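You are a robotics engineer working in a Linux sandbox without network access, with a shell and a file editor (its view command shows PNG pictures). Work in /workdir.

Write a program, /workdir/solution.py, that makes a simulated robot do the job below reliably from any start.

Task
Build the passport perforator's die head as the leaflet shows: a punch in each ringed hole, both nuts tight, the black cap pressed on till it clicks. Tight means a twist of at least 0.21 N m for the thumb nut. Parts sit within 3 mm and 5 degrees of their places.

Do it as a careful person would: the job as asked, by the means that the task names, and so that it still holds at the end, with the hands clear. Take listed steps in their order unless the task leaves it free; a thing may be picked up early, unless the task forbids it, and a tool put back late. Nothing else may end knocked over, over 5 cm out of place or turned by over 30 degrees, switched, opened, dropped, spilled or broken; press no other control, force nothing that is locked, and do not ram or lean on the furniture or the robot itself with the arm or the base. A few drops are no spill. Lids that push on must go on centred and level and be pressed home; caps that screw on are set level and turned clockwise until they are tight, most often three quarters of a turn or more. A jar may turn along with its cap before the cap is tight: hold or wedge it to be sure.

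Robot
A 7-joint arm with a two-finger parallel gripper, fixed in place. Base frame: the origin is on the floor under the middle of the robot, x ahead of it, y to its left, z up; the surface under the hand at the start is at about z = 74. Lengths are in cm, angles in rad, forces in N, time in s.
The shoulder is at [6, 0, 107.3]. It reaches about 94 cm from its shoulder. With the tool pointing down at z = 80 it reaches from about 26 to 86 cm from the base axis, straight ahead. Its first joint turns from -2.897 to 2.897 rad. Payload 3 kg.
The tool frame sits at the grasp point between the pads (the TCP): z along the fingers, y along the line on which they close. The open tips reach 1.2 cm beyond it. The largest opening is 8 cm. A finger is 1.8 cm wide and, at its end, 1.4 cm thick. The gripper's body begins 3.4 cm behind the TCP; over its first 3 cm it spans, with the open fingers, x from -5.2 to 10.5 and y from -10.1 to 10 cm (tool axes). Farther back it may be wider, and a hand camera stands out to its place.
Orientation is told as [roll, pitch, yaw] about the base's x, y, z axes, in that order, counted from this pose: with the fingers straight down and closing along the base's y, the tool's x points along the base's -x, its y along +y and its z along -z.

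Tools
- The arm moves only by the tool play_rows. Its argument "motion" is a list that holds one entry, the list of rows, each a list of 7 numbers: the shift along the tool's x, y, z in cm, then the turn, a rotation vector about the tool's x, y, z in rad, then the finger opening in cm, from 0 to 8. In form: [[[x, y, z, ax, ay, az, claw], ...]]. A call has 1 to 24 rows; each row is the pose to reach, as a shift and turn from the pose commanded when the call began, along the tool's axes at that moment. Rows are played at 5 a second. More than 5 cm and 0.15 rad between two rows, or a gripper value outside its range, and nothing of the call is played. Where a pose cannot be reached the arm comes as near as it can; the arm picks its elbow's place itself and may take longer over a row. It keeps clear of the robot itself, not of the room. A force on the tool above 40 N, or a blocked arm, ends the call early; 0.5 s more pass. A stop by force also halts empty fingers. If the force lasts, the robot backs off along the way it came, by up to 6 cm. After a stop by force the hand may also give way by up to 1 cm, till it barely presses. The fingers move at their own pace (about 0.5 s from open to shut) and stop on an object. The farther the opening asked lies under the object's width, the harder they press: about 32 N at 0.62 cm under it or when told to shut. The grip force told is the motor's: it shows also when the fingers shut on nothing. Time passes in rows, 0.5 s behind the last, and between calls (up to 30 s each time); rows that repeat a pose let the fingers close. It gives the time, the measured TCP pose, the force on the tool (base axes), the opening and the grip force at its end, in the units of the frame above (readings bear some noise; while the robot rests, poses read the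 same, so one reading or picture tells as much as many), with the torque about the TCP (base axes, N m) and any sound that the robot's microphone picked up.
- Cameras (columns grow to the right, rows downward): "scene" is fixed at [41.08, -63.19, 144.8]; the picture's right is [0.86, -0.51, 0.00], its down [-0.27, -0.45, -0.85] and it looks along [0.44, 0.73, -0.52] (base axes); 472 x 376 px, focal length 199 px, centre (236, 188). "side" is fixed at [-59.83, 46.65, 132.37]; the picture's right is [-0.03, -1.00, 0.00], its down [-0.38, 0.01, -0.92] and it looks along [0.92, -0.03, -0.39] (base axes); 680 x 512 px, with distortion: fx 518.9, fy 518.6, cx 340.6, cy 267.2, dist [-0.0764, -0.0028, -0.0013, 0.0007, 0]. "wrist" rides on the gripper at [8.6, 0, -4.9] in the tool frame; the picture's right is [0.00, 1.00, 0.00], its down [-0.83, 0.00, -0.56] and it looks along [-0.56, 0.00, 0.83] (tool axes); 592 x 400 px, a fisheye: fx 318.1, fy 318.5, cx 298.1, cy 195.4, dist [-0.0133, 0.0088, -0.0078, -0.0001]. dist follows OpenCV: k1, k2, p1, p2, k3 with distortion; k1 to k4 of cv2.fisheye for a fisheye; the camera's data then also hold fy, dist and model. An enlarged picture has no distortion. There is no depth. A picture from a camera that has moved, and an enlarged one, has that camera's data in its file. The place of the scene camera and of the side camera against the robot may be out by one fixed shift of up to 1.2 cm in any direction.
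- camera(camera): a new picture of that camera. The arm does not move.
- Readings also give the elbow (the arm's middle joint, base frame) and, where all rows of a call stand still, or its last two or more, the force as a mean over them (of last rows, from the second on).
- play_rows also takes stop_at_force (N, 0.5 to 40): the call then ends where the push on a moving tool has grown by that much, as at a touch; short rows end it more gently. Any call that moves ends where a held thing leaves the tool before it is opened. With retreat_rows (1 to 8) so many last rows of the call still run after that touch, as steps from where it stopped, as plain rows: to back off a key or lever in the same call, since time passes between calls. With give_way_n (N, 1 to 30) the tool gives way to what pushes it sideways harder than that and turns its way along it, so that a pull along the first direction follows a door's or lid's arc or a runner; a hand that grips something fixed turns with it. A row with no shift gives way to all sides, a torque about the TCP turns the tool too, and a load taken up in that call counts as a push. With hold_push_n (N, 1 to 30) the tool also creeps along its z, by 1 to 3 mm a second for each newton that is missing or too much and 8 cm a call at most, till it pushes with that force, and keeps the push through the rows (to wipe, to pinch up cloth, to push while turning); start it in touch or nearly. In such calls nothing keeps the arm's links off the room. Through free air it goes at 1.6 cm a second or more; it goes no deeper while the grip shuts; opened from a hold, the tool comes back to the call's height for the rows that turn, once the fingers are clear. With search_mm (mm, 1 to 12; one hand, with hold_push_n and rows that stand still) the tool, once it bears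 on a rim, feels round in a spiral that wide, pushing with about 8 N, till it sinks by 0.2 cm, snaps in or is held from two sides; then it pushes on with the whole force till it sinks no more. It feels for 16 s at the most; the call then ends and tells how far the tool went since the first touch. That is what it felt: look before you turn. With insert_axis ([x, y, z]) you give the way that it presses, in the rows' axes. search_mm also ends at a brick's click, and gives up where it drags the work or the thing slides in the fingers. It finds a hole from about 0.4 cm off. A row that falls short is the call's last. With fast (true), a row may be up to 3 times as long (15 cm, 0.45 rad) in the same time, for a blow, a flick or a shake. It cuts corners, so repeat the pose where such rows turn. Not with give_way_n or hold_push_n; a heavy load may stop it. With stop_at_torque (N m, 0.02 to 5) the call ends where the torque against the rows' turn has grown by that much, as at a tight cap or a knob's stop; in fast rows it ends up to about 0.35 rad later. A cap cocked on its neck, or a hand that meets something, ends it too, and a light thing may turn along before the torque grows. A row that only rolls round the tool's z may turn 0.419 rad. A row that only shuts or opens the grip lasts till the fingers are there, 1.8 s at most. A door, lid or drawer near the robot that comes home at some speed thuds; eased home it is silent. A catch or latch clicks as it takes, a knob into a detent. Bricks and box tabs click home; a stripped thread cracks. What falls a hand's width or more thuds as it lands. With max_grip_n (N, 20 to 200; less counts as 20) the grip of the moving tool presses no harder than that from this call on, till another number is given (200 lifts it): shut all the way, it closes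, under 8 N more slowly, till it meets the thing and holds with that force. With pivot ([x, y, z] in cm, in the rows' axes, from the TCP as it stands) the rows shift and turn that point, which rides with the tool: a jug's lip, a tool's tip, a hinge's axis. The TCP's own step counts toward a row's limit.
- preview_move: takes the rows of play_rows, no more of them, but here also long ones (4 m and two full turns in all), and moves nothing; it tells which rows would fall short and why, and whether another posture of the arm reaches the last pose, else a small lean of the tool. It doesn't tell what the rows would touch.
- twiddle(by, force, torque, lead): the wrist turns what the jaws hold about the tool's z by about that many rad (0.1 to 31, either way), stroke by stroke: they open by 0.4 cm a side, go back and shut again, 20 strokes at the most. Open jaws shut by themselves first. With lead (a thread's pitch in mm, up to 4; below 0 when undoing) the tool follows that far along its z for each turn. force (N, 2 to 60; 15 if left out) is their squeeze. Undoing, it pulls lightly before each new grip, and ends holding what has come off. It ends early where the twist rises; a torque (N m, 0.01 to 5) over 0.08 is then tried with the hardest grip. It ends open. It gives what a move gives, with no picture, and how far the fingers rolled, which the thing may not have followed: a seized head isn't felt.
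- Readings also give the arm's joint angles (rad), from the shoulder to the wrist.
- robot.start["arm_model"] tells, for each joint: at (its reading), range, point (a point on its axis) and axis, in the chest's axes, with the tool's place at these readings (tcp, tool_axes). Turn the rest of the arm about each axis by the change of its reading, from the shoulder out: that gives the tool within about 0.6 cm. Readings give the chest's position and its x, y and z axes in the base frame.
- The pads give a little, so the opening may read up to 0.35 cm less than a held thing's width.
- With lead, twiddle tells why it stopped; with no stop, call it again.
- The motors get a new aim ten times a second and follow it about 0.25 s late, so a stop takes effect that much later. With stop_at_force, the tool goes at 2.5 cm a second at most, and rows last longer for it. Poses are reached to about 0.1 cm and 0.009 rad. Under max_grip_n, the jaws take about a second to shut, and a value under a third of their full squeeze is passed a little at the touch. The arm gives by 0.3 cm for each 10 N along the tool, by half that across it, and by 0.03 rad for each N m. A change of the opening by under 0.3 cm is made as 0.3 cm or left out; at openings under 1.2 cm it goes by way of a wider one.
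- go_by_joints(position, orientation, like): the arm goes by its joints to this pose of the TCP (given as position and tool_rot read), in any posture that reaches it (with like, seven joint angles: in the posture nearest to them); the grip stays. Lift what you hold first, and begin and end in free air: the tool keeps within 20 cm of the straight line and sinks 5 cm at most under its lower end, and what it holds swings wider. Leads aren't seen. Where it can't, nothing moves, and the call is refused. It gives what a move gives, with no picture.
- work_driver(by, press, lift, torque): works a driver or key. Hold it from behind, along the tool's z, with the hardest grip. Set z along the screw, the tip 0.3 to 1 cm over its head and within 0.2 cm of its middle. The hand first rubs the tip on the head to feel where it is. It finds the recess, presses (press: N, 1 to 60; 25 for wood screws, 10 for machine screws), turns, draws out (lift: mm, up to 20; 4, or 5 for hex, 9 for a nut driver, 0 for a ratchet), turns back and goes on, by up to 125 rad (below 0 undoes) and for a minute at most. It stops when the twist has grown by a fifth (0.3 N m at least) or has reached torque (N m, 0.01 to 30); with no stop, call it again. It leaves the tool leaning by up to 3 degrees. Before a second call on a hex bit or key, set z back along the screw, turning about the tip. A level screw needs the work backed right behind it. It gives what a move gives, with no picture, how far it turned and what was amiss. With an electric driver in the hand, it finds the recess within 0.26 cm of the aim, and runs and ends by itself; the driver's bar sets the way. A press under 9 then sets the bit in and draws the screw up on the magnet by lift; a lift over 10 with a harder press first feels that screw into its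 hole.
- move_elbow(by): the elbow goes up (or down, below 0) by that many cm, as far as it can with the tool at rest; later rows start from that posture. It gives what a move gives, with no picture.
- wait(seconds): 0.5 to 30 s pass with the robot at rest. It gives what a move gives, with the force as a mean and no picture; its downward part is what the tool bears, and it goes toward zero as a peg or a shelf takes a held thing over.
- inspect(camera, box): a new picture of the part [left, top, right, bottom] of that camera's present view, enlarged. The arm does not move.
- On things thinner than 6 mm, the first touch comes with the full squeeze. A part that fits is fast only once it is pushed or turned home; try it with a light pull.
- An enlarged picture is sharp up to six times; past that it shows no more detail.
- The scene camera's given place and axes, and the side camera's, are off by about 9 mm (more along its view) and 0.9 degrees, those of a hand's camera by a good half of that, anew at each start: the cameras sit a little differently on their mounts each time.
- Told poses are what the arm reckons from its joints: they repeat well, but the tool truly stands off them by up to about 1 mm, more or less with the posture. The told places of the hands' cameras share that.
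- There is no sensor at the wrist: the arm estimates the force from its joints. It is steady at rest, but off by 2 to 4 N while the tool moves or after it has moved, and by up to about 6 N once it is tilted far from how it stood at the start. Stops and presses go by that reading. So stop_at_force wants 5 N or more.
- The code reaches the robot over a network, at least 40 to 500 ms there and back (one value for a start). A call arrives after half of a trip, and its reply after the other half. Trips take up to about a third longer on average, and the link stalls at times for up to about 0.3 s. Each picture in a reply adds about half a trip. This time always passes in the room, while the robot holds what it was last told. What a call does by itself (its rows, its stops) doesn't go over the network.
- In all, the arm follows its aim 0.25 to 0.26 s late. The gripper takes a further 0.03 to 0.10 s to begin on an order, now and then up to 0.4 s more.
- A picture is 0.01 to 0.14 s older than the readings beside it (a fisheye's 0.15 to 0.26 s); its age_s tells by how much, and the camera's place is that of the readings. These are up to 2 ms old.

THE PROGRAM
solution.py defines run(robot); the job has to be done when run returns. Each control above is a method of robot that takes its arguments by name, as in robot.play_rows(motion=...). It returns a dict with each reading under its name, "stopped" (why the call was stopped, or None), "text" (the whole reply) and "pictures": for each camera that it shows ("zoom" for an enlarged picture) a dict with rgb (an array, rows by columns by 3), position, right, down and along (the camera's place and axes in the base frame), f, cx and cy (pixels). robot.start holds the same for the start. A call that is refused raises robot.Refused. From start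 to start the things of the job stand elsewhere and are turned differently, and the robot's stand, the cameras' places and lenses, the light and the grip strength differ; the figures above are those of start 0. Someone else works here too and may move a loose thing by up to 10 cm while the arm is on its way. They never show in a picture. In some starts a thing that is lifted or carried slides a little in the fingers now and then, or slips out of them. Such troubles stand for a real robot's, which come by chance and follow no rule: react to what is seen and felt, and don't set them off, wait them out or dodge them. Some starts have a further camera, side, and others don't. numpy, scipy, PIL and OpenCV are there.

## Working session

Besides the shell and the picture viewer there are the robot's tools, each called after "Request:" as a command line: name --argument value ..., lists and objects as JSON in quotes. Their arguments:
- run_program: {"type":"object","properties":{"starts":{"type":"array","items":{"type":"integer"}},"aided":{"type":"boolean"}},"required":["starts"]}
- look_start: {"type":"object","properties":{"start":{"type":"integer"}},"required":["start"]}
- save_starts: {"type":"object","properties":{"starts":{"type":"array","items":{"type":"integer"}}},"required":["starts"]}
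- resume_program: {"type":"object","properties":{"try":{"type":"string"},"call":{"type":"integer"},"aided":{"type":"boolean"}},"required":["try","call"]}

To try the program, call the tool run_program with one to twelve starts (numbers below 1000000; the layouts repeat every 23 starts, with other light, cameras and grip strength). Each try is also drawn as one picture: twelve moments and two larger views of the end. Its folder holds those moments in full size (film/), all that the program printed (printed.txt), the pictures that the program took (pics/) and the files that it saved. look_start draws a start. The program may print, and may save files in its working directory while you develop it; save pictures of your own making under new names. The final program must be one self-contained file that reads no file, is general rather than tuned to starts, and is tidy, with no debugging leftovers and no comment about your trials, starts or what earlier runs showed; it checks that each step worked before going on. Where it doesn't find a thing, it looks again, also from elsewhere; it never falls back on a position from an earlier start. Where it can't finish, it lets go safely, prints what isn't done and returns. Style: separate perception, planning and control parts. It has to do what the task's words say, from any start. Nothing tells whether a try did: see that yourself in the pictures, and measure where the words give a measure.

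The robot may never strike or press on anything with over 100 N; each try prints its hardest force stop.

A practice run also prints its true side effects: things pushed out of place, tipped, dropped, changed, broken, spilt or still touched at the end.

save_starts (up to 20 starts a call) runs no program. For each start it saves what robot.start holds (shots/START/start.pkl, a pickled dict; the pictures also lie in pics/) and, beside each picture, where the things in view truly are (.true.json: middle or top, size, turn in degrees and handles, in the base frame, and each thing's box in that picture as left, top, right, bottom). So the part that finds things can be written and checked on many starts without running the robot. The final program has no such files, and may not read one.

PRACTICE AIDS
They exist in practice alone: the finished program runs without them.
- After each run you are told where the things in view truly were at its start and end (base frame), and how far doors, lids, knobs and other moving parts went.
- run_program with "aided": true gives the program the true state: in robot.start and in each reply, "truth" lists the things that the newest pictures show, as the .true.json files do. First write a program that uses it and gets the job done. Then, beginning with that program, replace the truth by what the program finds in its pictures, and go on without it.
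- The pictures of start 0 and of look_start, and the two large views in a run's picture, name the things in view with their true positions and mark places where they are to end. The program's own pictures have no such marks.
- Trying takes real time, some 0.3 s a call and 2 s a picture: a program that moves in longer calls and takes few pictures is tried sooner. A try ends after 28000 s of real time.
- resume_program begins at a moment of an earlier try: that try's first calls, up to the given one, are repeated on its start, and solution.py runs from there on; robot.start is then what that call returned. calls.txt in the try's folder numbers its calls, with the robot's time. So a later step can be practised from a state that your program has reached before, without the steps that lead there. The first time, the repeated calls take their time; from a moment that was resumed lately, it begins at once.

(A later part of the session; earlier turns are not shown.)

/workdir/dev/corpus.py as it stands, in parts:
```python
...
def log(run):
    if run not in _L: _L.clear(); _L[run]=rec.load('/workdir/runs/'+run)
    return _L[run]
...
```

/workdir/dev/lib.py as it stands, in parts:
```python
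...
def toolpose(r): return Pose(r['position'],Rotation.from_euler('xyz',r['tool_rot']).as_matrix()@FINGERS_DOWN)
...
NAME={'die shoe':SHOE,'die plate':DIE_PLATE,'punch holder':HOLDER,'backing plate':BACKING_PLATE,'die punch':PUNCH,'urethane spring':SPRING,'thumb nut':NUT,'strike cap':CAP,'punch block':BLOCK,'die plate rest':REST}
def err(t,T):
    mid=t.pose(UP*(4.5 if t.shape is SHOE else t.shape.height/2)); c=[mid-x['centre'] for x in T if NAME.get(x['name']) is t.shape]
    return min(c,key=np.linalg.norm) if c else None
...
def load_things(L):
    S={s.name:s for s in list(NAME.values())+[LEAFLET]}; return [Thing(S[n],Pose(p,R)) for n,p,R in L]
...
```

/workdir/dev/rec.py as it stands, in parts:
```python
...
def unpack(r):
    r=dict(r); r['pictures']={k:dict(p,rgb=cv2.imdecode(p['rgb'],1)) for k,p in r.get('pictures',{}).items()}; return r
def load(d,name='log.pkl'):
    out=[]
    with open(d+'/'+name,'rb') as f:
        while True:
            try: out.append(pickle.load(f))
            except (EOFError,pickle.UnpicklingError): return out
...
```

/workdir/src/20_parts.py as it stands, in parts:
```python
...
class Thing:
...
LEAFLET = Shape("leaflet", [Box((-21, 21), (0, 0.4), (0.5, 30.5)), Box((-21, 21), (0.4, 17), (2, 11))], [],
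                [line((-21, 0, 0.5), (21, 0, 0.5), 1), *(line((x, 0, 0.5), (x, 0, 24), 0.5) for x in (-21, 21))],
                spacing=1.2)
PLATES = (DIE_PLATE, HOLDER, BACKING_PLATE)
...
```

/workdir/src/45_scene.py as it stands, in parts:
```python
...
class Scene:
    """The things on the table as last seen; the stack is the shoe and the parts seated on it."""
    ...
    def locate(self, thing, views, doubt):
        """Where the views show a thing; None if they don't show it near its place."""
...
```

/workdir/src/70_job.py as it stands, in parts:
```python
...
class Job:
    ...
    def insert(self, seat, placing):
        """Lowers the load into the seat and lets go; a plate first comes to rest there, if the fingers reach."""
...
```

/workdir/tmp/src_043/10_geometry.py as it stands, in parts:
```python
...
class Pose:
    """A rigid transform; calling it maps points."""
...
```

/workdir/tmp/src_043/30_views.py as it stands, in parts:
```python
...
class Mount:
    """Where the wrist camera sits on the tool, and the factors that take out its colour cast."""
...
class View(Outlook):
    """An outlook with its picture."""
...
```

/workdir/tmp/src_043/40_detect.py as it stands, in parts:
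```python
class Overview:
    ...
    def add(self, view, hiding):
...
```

```bash
cd /workdir && cat > tmp/f6.py <<'EOF'
"re-runs recorded plate locates with low ratings: f6.py prefix..."
import sys; sys.path.insert(0,'/workdir/dev')
from corpus import *
S={s.name:s for s in list(NAME.values())+[LEAFLET]}
for pre in sys.argv[1:]:
  for d in sorted(glob.glob('/workdir/runs/'+pre+'*')):
    run=d.split('/')[-1]
    try: L=log(run); F=rec.load(d,'fits.pkl')
    except Exception as e: continue
    m=Mount(toolpose(L[0][2]),rec.unpack(L[1][2])['pictures']['wrist']); out=[]; seen=set(); same=0; t0=time.time()
    for f in F:
        if S.get(f['shape']) not in PLATES or f['caller']!='locate' or (f['n'],f['shape']) in seen: continue
        seen.add((f['n'],f['shape']))
        if f['rating']>.67: continue
        m.pose=Pose(*f['mount'][:2]); m.balance=f['mount'][2]; V=[]
        for c in f['views']:
            last=[r for n,kw,r,t in L[:c] if 'position' in r][-1]; V.append(View(list(rec.unpack(L[c][2])['pictures'].values())[0],toolpose(last),last['finger_gap'],m))
        sh=S[f['shape']]; sc=Scene(); th=Thing(sh,Pose(*f['prior'])); sc.things=load_things(f['others'])+[th]; p=sc.locate(th,V,np.array(f['doubt'])); old=Thing(sh,Pose(*f['pose']))
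        if (p is None)!=(f['rating']<=.27) or p and np.linalg.norm(Thing(sh,p).middle-old.middle)>.3:
            T=[x for c in f['views'] for x in L[c][2].get('truth') or []]
            out.append('%s%d(%.2f)->%s err %s'%(sh.name[0],f['n'],f['rating'],p and (Thing(sh,p).middle-old.middle).round(1),p and err(Thing(sh,p),T)))
        else: same+=1
    print(run,'same',same,'%.0fs'%(time.time()-t0),*out,flush=True)
EOF
export OMP_NUM_THREADS=1 OPENBLAS_NUM_THREADS=1; timeout 520 python tmp/f6.py 044 043 042 > tmp/f6a.txt 2>&1 & timeout 520 python tmp/f6.py 041 040 039 038 037 > tmp/f6b.txt 2>&1; wait; cat tmp/f6a.txt tmp/f6b.txt | sed -e 's/  */ /g' | awk 'NF>4' | cut -c1-420; cat tmp/f6a.txt tmp/f6b.txt | awk '{s+=$3} END{print NR,s}'
```

```text
044_start2 same 1 3s b95(0.42)->[3. 2.6 1. ] err [-0.111 0.017 -0.105] b97(0.44)->[3.1 2.7 1. ] err [-0.113 -0.005 0.04 ] b178(0.51)->[-1.3 1.1 1. ] err [-0.009 0.051 -0.08 ] b180(0.61)->[-0.8 0.6 1. ] err [-0.01 0.048 0.025]
044_start8 same 0 4s b127(0.35)->[4.8 3.3 0.9] err [-0.011 0.038 -0.087] b141(0.35)->[5.4 3.7 1.1] err [ 0.026 -0.025 -0.093] b157(0.33)->[5.7 3.9 1. ] err [ 0.029 0.051 -0.105] b173(0.31)->[6. 4.1 1.1] err [-0.027 0.008 -0.109] b189(0.27)->[6.8 4.6 1.1] err [ 0.021 0.017 -0.089]
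043_start75 same 0 0s b285(0.58)->[-0. -0. -0.9] err None b300(0.50)->[-0. 0. -0.9] err None
042_start4 same 0 36s d67(0.29)->[ 1. 1.5 -0. ] err [ 0.004 0.01 -0.023] d77(0.31)->[ 1. 1.5 -0. ] err [ 0.002 -0.015 -0.023] d87(0.31)->[ 1. 1.5 -0. ] err [-0.006 0.007 -0.007] d97(0.31)->[1. 1.5 0. ] err [-0.011 -0.008 0.016] d107(0.31)->[1. 1.5 0. ] err [ 0.003 -0.003 -0.045] d117(0.31)->[ 1. 1.5 -0. ] err [-0.007 0.007 -0.027] d127(0.33)->[ 1. 1.5 -0. ] err [ 0.001 -0.01 0.005] d137(0.32)->[ 1. 1.5 -0. ] err [-0.
042_start9 same 0 26s d93(0.43)->[-1.7 -0.6 -0. ] err [ 0.081 -0.14 -0.011] d106(0.33)->[-1.7 -0.6 -0. ] err [ 0.118 -0.125 -0.053] d108(0.38)->[-1.7 -0.6 -0. ] err [ 0.092 -0.061 0.008] d121(0.31)->[-1.7 -0.6 -0. ] err [ 0.011 -0.14 -0.027] d123(0.40)->[-1.7 -0.6 -0.1] err [-0.001 -0.143 -0.002] d127(0.36)->[-1.7 -0.6 0. ] err [-0.01 -0.053 0.003] d141(0.31)->[-1.7 -0.6 -0. ] err [ 0.109 -0.149 -0.028] d143(0.40)->[
040_start101 same 0 3s d60(0.13)->[-2.7 0.6 0. ] err [ 2.516 -3.316 0.507] b349(0.57)->[-0. -0. -0.9] err [-0.076 0.022 0.07 ] b359(0.57)->[ 0. 0. -0.9] err [-0.078 0.049 0.031] b369(0.56)->[ 0. 0. -0.9] err [-0.057 0.031 0.025] b379(0.58)->[ 0. -0. -0.9] err [-0.053 0.066 0.057] b389(0.57)->[-0. -0. -0.9] err [-0.034 0.054 0.092] b399(0.57)->[ 0. -0. -0.9] err [-0.073 0.052 0.045]
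53 17
```

```bash
cd /workdir && cat dev/cfg.json && ls src runs | tail -40 && wc -l src/* && grep -n "shifted_fits" -r src | head
```

```text
{"flips":[[2,2],[1,2]],"stop":5}
041_start67
041_start68
041_start69
042_start0
042_start12
042_start16
042_start2
042_start4
042_start69
042_start9
043_start70
043_start71
043_start72
043_start73
043_start74
043_start75
043_start76
043_start77
043_start78
043_start79
044_start0
044_start12
044_start17
044_start2
044_start3
044_start8

src:
00_head.py
10_geometry.py
20_parts.py
30_views.py
35_fit.py
37_calib.py
40_detect.py
45_scene.py
50_kinematics.py
55_plan.py
60_arm.py
70_job.py
     6 src/00_head.py
   111 src/10_geometry.py
   315 src/20_parts.py
   111 src/30_views.py
   174 src/35_fit.py
    72 src/37_calib.py
   101 src/40_detect.py
   350 src/45_scene.py
    91 src/50_kinematics.py
   423 src/55_plan.py
   130 src/60_arm.py
   574 src/70_job.py
  2458 total
src/45_scene.py:89:def shifted_fits(matcher, pose, doubt):
src/45_scene.py:291:            rivals = [(rival, support - 0.1) for rival, support in shifted_fits(matcher, pose, doubt)]
```

```bash
cd /workdir && cat src/45_scene.py
```

```text
def find_leaflet(spots, views):
    """The leaflet, from the spots of its print, which lie in one leaning plane; or None."""
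    spots = spots[(spots[:, 2] > TABLE + 2) & (spots[:, 2] < TABLE + 27) & (np.hypot(*spots[:, :2].T) < 135)]
    setback = (spots[:, 2] - TABLE) * np.tan(LEAFLET_LEAN)
    on_face, facing = np.zeros(len(spots), bool), 0.0
    for yaw in np.arange(0, 2 * np.pi, 0.01):
        depths = spots @ turn(yaw * UP)[:, 1] - setback
        close = abs(depths[:, None] - depths[::3]) < 0.5
        if close.size and close.sum(0).max() > on_face.sum():
            on_face, facing = close[:, close.sum(0).argmax()], yaw
    if on_face.sum() < 15:
        return None
    axes = turn(facing * UP)
    along, depths, _ = (spots[on_face] @ axes).T
    origin = axes @ (np.mean(np.percentile(along, (2, 98))), np.median(depths - setback[on_face]), TABLE)
    rough = Pose(origin, axes @ turn((-LEAFLET_LEAN, 0, 0)))
    return Thing(LEAFLET, Matcher(LEAFLET, views, axes=axes).fit(rough, (2.0, 0.3, 0, 0, 0, 0.015))[0])


RESTING_TILTS = {SPRING: [np.pi / 2], PUNCH: [np.pi / 2 - 0.12, np.pi],
                 NUT: [np.pi / 2, np.pi], CAP: [np.pi / 2, np.pi]}
PROPPED = np.array([0.25, 0.25, 0.25, 0.16, 0.16, 0.1])
TUMBLED = np.array([0.9, 0.9, 0.9, 0.1, 0.1, 0.1])
LEAST_RATING, HINT_RATING = 0.27, 0.09


def resting(shape, tilt, yaw, lean=0.0):
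    """A shape's pose, tipped about its x and y, with its middle over the origin and its lowest point level with it."""
    axes = turn(yaw * UP) @ turn((tilt, lean, 0))
    x, y, _ = axes[:, 2] * shape.height / 2
    return Pose((-x, -y, -(shape.cloud @ axes[2]).min()), axes)


def upright_postures(shape):
    """The ways a shape may stand about, each with the edges that then show from above."""
    heights = (0, 0.8, 1.4) if shape in PLATES else (0,)
    yaws = [0] if shape.round else np.arange(0, np.pi, np.pi / 45)
    return [(Pose.level(0, 0, z, yaw), shape.top) for yaw in yaws for z in heights]


def fallen_postures(shape):
    """Groups of like ways in which a shape may lie or stick in its floor, each with the edges that show from above."""
    groups = [[resting(shape, tilt, yaw) for yaw in yaws] for tilt in RESTING_TILTS.get(shape, [])
              for yaws in (np.arange(24).reshape(8, 3) * np.pi / 12 if tilt < 2 else [[0]])]
    groups += [[Pose(-SHANK * UP)]] * (shape is PUNCH)
    return [[(pose, [shape.outline(pose.inverse()(100 * UP))]) for pose in group] for group in groups]


def tumbled(shape, views, low, high):
    """Rough poses of a plate that may lie anyhow: rolled round the line along which its colour shows from all sides."""
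    spots = np.random.default_rng(0).uniform((*low, TABLE), (*high, TABLE + POST_TOP + 1), (1000, 500, 3))
    maps = [np.dstack([shape.paint(view.rgb * view.mount.balance), np.ones(view.rgb.shape[:2])]).astype(np.float32)
            * view.uncovered()[..., None] for view in views]
    found, seen = sum(sample(image, view.pixels(spots)) for image, view in zip(maps, views)).transpose(2, 0, 1)
    suit = found / (seen + 1)
    body = spots[suit > max(0.3, 0.7 * suit.max())]
    if len(body) < 10:
        return []
    body = body[np.linalg.norm(body - np.median(body, axis=0), axis=1) < 12]
    along = np.linalg.eigh(np.cov(body.T))[1][:, -1]
    middle = body.mean(0) + along * np.percentile((body - body.mean(0)) @ along, (3, 97)).mean()
    across = unit(np.cross(UP, along))
    frame = Pose(middle, np.c_[along, across, np.cross(along, across)])
    return [frame @ Pose(R=turn((roll, 0, 0))) @ Pose((0, -np.sign(roll) * aside, -0.3))
            for roll in np.linspace(-1.65, 1.65, 12) for aside in (0, 2.5)]


def usual_doubt(shape, pose):
    """How a thing of this shape may be off a rough pose in which it rests."""
    if shape in PLATES:
        return np.array([0.4, 0.4, 0.5, 0.12, 0.12, 0.05])
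    if not shape.round:
        return np.array([0.3, 0.3, 0, 0, 0, 0.03])
    flat = min(abs(pose.tilt - tilt) for tilt in [0, *RESTING_TILTS[shape]]) < 1e-3
    return np.array([0.15, 0.15, 0, 0, 0, 0.1 * (abs(pose.R[2, 2]) < 0.98)]) if flat else PROPPED / 2


def fallen_fits(matcher, rough):
    """Poses near a rough one that the views bear out, each with its support; the part may lie propped up."""
    doubt = usual_doubt(matcher.shape, rough)
    pose, support = matcher.fit(rough, doubt)
    fits = [(pose, support), matcher.best([matcher.refine(rough, doubt)])]
    if support > 0.12:
        propped, gain = matcher.fit(pose, PROPPED if matcher.shape.round else 1.8 * doubt)
        fits.append((propped, gain - 0.06))
    return fits


def shifted_fits(matcher, pose, doubt):
    """Further fits of a plate: its long edges also suit a pose that is off lengthwise, its holes one a row off."""
    lengthwise = Matcher(matcher.shape, matcher.views, matcher.others, pose.R)
    roughs = [lengthwise.search(pose, (3.0, 0, 0, 0, 0, 0))]
    if matcher.shape is not BACKING_PLATE:
        roughs += [pose @ Pose((*hole, 0)) for hole in HOLES if 0 < np.hypot(*hole) < 3]
    return [matcher.fit(rough, doubt) for rough in roughs]


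def odds(pose):
    """The weight of a fallen part's pose; one that shows only a punch's head suits too many pictures."""
    return 0.75 if pose.p[2] < TABLE - 1 else 1.5


def sunk(thing):
    """Whether a thing would have to reach into the table, with more than the shank of an upright punch."""
    allowed = SHANK + 0.3 if thing.shape is PUNCH and thing.pose.tilt < 0.05 else 0.3 if thing.shape.round else 0.6
    return thing.cloud()[:, 2].min() < TABLE - allowed


def overlap(thing, other):
    """Whether two things would have to share their space."""
    points = other.pose.inverse()(thing.pose(thing.shape.core))
    inside = np.any([solid.distance(points) == 0 for solid in other.shape.solids], axis=0)
    return inside.mean() > 0.25 or np.linalg.norm(thing.middle - other.middle) < 0.9


class TableTop:
    """Where the table top is: what has its colour, and what that encloses."""

    def __init__(self, overview):
        off_hue = np.ptp(np.log((overview.colour + 8) / np.add(TABLE_COLOUR, 8)), axis=-1)
        like = (off_hue < 0.16) & (overview.colour[..., 0] > 150)
        like = cv2.morphologyEx(like.astype(np.uint8), cv2.MORPH_OPEN, np.ones((21, 21), np.uint8))
        _, areas, sizes, _ = cv2.connectedComponentsWithStats(like)
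        sizes = sizes[1:, cv2.CC_STAT_AREA]
        rows, columns = np.nonzero(np.isin(areas, 1 + np.flatnonzero(sizes > 0.08 * sizes.max())))
        hull = ConvexHull(overview.origin + np.c_[columns, rows] * overview.CELL)
        spread = np.vstack([hull.points[hull.vertices], hull.points[::47]])
        self.cloud = np.c_[spread, np.full(len(spread), TABLE)]
        self.outline, self.low, self.high = hull.equations, hull.min_bound - 4, hull.max_bound + 4

    def inset(self, points):
        """How far the outermost of the points is inside the table's edge."""
        return -(points[..., :2] @ self.outline[:, :2].T + self.outline[:, 2]).max()


class Scene:
    """The things on the table as last seen; the stack is the shoe and the parts seated on it."""

    SEARCH_ORDER = (SHOE, BLOCK, HOLDER, BACKING_PLATE, DIE_PLATE, SPRING, CAP, REST, NUT, PUNCH)

    def __init__(self):
        self.things, self.seated, self.held, self.hints, self.table = [], [], [], {}, None

    def all(self, shape):
        return [thing for thing in self.things if thing.shape is shape]

    def loose(self, shape):
        return [thing for thing in self.all(shape) if thing not in self.seated]

    def others(self, *things):
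        return [thing for thing in self.things if thing not in things]

    def lacking(self, shape):
        return shape.count - sum(thing.shape is shape for thing in self.things + self.held)

    def missing(self):
        return [shape for shape in self.SEARCH_ORDER if self.lacking(shape)]

    def parts_missing(self):
        return [shape for shape in self.missing() if shape not in (BLOCK, REST)]

    def forget(self, thing):
        self.things, self.seated = self.others(thing), [part for part in self.seated if part is not thing]

    def take(self, thing):
        self.forget(thing)
        self.held = [thing]

    def put(self, thing):
        self.things, self.held = self.things + [thing], []

    def survey(self, views, low, high):
        """Calibrates the camera on views of the whole table and finds the things in them."""
        mount, self.things = views[0].mount, []
        spots = calibrate(mount, views)
        mount.balance = mount.balance * TABLE_COLOUR / Overview(views[::3], low, high).table_colour()
        self.table = TableTop(Overview(views, low, high))
        low, high = self.table.low, self.table.high
        self.find(views, Overview(views, low, high), (SHOE, BLOCK, SPRING, CAP))
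        if self.things:
            adjust(mount, views, self.things, np.array([0.3, 0.3, 0.3, 0.005, 0.005, 0.005]))
        self.things += filter(None, [find_leaflet(spots, views)])
        self.find(views, Overview(views, low, high, self.all(LEAFLET)), self.missing())
        self.find_anyhow(views, low, high)

    def accept(self, shape, rated):
        """Adds missing things in the best possible of the rated poses; a doubtful one becomes a hint."""
        for pose, rating in sorted(rated, key=lambda pair: -pair[1]):
            thing = Thing(shape, pose)
            if rating <= HINT_RATING or not self.lacking(shape):
                return
            if sunk(thing) or any(overlap(thing, other) for other in self.things):
                continue
            if rating < LEAST_RATING:
                self.hints[shape] = thing.middle
                return
            self.things = self.things + [thing]

    def find(self, views, overview, shapes):
        """Adds the missing things of these shapes that stand upright on the table."""
        for shape in shapes:
            self.accept(shape, self.standing(shape, views, overview))

    def find_anyhow(self, views, low, high):
        """Adds the missing things, however they stand or lie."""
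        self.hints = {}
        overview = self.missing() and Overview(views, low, high, self.all(LEAFLET))
        for shape in self.missing() if self.all(SHOE) else ():
            fallen = self.fallen(shape, views, low, high) if shape in self.parts_missing() else []
            self.accept(shape, self.standing(shape, views, overview) + fallen)

    def standing(self, shape, views, overview):
        """Rated poses of a shape upright on the table."""
        matcher = Matcher(shape, views, self.things)
        roughs = overview.candidates(shape, upright_postures(shape), self.lacking(shape) + 4, self.things, self.table)
        fits = [matcher.fit(rough, usual_doubt(shape, rough)) for rough in roughs]
        return [(pose, support * ramp(matcher.paint(pose), -0.25, 0.6)) for pose, support in fits]

    def fallen(self, shape, views, low, high):
        """Rated poses of a part however it lies, from what the known things leave unaccounted for."""
        rests = [view.without(self.things, self.table) for view in views]
        matcher, novel = Matcher(shape, views, self.things), Matcher(shape, rests, self.things)
        roughs = [pose for overview in [Overview(rests, low, high), *(self.perches(rests) if shape.round else ())]
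                  for postures in [upright_postures(shape), *fallen_postures(shape)]
                  for pose in overview.candidates(shape, postures, self.lacking(shape) + 2, self.things, self.table)]
        roughs = sorted(((novel.paint(pose), pose) for pose in roughs + self.niches(shape)), key=lambda pair: -pair[0])
        likely = [pose for paint, pose in roughs[:6 + 6 * self.lacking(shape)] if paint > 0.1]
        fits = [fit for pose in likely for fit in fallen_fits(matcher, pose)]
        if shape in PLATES and all(support < 0.55 for _, support in fits):
            fits += [matcher.fit(rough, TUMBLED) for rough in tumbled(shape, rests, low, high)]
        return [(pose, support * odds(pose) * ramp(novel.paint(pose), 0.15, 0.6)) for pose, support in fits]

    def perches(self, views):
        """Overviews of the faces in sight on which a part may have landed."""
        tops = [thing for thing in self.things
                if not thing.shape.round and thing.shape is not LEAFLET and self.in_sight(thing, views, 0.2)]
        floors = [(thing, thing.pose(UP * thing.shape.solids[0].high[2])[2]) for thing in tops]
        floors += [(thing, floor + 1.0) for thing, floor in floors if thing.shape is HOLDER and thing in self.seated]
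        return [Overview(views, thing.cloud().min(0)[:2] - 4, thing.cloud().max(0)[:2] + 4, floor=floor)
                for thing, floor in floors]

    def niches(self, shape):
        """The poses of a part that has fallen onto a post or into a hole of the stack."""
        return [seat.pose(base) for seat in NICHES for base in self.stack()
                if seat.shape is shape and base.shape is seat.base]

    def revise(self, views, centre, radius):
        """Checks the things round a place against new views, and looks there for those that are missing."""
        middle = np.clip(centre[:2], self.table.low, self.table.high)
        low, high = np.maximum(middle - radius - 14, self.table.low), np.minimum(middle + radius + 14, self.table.high)
        if np.linalg.norm((self.stack()[0].pose.p - centre)[:2]) < radius + 5 and not self.track_stack(views):
            self.find_stack(views, low, high)
        self.check_top(views)
        for thing in self.near(centre, radius):
            if self.in_sight(thing, views) and not self.track(thing, views, usual_doubt(thing.shape, thing.pose) / 2):
                self.forget(thing)
        self.find_anyhow(views, low, high)

    def find_stack(self, views, low, high):
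        """Looks for a stack that was moved, by its uppermost plate."""
        top = [thing for thing in self.stack() if not thing.shape.round][-1]
        others = self.others(*self.stack())
        overview = Overview(views, low, high, self.all(LEAFLET), top.pose.p[2])
        below = top.pose.inverse() @ self.stack()[0].pose
        roughs = [Pose((*pose.p[:2], top.pose.p[2]), pose.R) @ Pose.level(0, 0, 0, yaw) @ below for yaw in (0, np.pi)
                  for pose in overview.candidates(top.shape, upright_postures(top.shape), 4, others, self.table)]
        matcher = Matcher(Group(self.stack()), views, others)
        fits = [matcher.fit(rough, usual_doubt(SHOE, rough)) for rough in roughs]
        pose, rating = max(fits, key=lambda fit: fit[1], default=(None, 0))
        if rating > LEAST_RATING:
            self.move_stack(self.stack()[0], pose)

    def near(self, centre, radius):
        """The things round a place that stand by themselves."""
        return [thing for thing in self.others(*self.stack()) if thing.shape is not LEAFLET
                and np.linalg.norm((thing.middle - centre)[:2]) < radius + thing.shape.radius / 2]

    def in_sight(self, thing, views, share=0.55):
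        return any(s.share > share for s in Matcher(thing.shape, views, self.others(thing)).sightings(thing.pose))

    def still_there(self, thing, views):
        """Whether the views show a thing near its place, which is left as it is."""
        matcher = Matcher(thing.shape, views, self.others(thing))
        return matcher.fit(thing.pose, usual_doubt(thing.shape, thing.pose) / 2)[1] > 0.15

    def locate(self, thing, views, doubt):
        """Where the views show a thing; None if they don't show it near its place."""
        matcher = Matcher(thing.shape, views, self.others(thing))
        pose, rating = matcher.fit(thing.pose, doubt)
        if thing.shape in PLATES and rating < 0.65:
            rivals = [(rival, support - 0.1) for rival, support in shifted_fits(matcher, pose, doubt)]
            pose, rating = max([(pose, rating), *rivals], key=lambda fit: fit[1])
        if thing.shape is PUNCH and abs(pose.R[2, 2]) < 0.7:
            rating *= 1 + ramp(matcher.paint(pose), 0.3, 0.6)  # Its outline mirrors what it lies on, and is faint.
        return pose if rating > LEAST_RATING else None

    def track(self, thing, views, doubt):
        """Sets a thing to where the views show it; False if they don't."""
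        pose = self.locate(thing, views, doubt)
        thing.pose = pose or thing.pose
        return pose is not None

    def stack(self):
        return self.all(SHOE) + self.seated

    def top(self):
        """The uppermost parts of the stack."""
        return [part for part in self.seated if part.shape is self.seated[-1].shape]

    def occupant(self, seat):
        """The part in a seat, or None; one that has fallen into it counts as seated from now on."""
        part = next((thing for thing in self.things if any(seat.holds(thing, base) for base in self.stack())), None)
        if part and part not in self.seated:
            self.seated.append(part)
        return part

    def check_top(self, views):
        """Forgets those of the stack's uppermost parts that the views show to be gone; False if there are any."""
        def gone(part):
            if part.shape is not PUNCH:
                return self.in_sight(part, views, 0.25) and not self.still_there(part, views)
            others = self.others(part)
            _, empty = Matcher(EMPTY_HOLE, views, others).fit(part.pose.raised(SHANK), (0.04, 0.04, 0, 0, 0, 0))
            _, filled = Matcher(PUNCH, views, others).fit(part.pose, (0.04, 0.04, 0.03, 0, 0, 0))
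            return empty > max(filled, 0.1) + 0.14

        lost = list(filter(gone, self.top()))
        for part in lost:
            self.forget(part)
        return not lost

    def move_stack(self, base, pose):
        """Sets one part of the stack to a pose and takes the rest along."""
        shift = pose @ base.pose.inverse()
        for thing in self.stack():
            thing.pose = (shift @ thing.pose).squared()

    def track_stack(self, views, base=None):
        """Sets the stack to where the views show it, and then more closely by one of its parts."""
        shoe = self.stack()[0]
        level = Pose.level(*shoe.pose.p[:2], TABLE, shoe.pose.yaw)
        matcher = Matcher(Group(self.stack()), views, self.others(*self.stack()))
        pose, rating = matcher.fit(level, (0.2, 0.2, 0.07, 0.002, 0.002, 0.015))
        if rating < LEAST_RATING:
            return False
        self.move_stack(shoe, pose)
        if base:
            matcher = Matcher(base.shape, views, self.others(base))
            self.move_stack(base, matcher.refine(base.pose, (0.04, 0.04, 0.03, 0.001, 0.001, 0.003), (0.08, 0.04)))
        return True
```

```bash
cd /workdir && cat tmp/f6.py && cat dev/build.sh && cat dev/sum.sh
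```

```text
"re-runs recorded plate locates with low ratings: f6.py prefix..."
import sys; sys.path.insert(0,'/workdir/dev')
from corpus import *
S={s.name:s for s in list(NAME.values())+[LEAFLET]}
for pre in sys.argv[1:]:
  for d in sorted(glob.glob('/workdir/runs/'+pre+'*')):
    run=d.split('/')[-1]
    try: L=log(run); F=rec.load(d,'fits.pkl')
    except Exception as e: continue
    m=Mount(toolpose(L[0][2]),rec.unpack(L[1][2])['pictures']['wrist']); out=[]; seen=set(); same=0; t0=time.time()
    for f in F:
        if S.get(f['shape']) not in PLATES or f['caller']!='locate' or (f['n'],f['shape']) in seen: continue
        seen.add((f['n'],f['shape']))
        if f['rating']>.67: continue
        m.pose=Pose(*f['mount'][:2]); m.balance=f['mount'][2]; V=[]
        for c in f['views']:
            last=[r for n,kw,r,t in L[:c] if 'position' in r][-1]; V.append(View(list(rec.unpack(L[c][2])['pictures'].values())[0],toolpose(last),last['finger_gap'],m))
        sh=S[f['shape']]; sc=Scene(); th=Thing(sh,Pose(*f['prior'])); sc.things=load_things(f['others'])+[th]; p=sc.locate(th,V,np.array(f['doubt'])); old=Thing(sh,Pose(*f['pose']))
        if (p is None)!=(f['rating']<=.27) or p and np.linalg.norm(Thing(sh,p).middle-old.middle)>.3:
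            T=[x for c in f['views'] for x in L[c][2].get('truth') or []]
            out.append('%s%d(%.2f)->%s err %s'%(sh.name[0],f['n'],f['rating'],p and (Thing(sh,p).middle-old.middle).round(1),p and err(Thing(sh,p),T)))
        else: same+=1
    print(run,'same',same,'%.0fs'%(time.time()-t0),*out,flush=True)
#!/bin/bash
# build.sh [dev]  -> solution.py
cd /workdir
python - "$@" <<'PY'
import glob,sys
parts=[open(f).read().strip('\n') for f in sorted(glob.glob('src/[0-9]*.py'))]
text=parts[0]+'\n'+'\n\n\n'.join(parts[1:])+'\n'
if 'dev' in sys.argv: text+=open('dev/wrap.py').read()
compile(text,'solution.py','exec'); open('solution.py','w').write(text); print(len(text.splitlines()),'lines')
PY
#!/bin/bash
# sum.sh prefix [width]: the notable lines of each try
for r in /workdir/runs/$1*; do echo "== $(basename $r) $(tail -n2 $r/printed.txt | cut -c1-110 | tr '\n' ' ')"; grep -E "MISHAP|DROP|EMPTY|make_room|revised|truth \[|set_aside|search_table|find_stack" $r/trace.txt | grep -v "on purpose" | sed -e 's/  */ /g' -e 's/\[ /[/g' -e 's/ \]/]/g' -e 's/ | missing \[\]//' -e 's/revised: gone | //' -e 's/^ *\([0-9]*\) [0-9.]* /\1 /' | cut -c1-${2:-170} | head -n ${3:-14}; done
```

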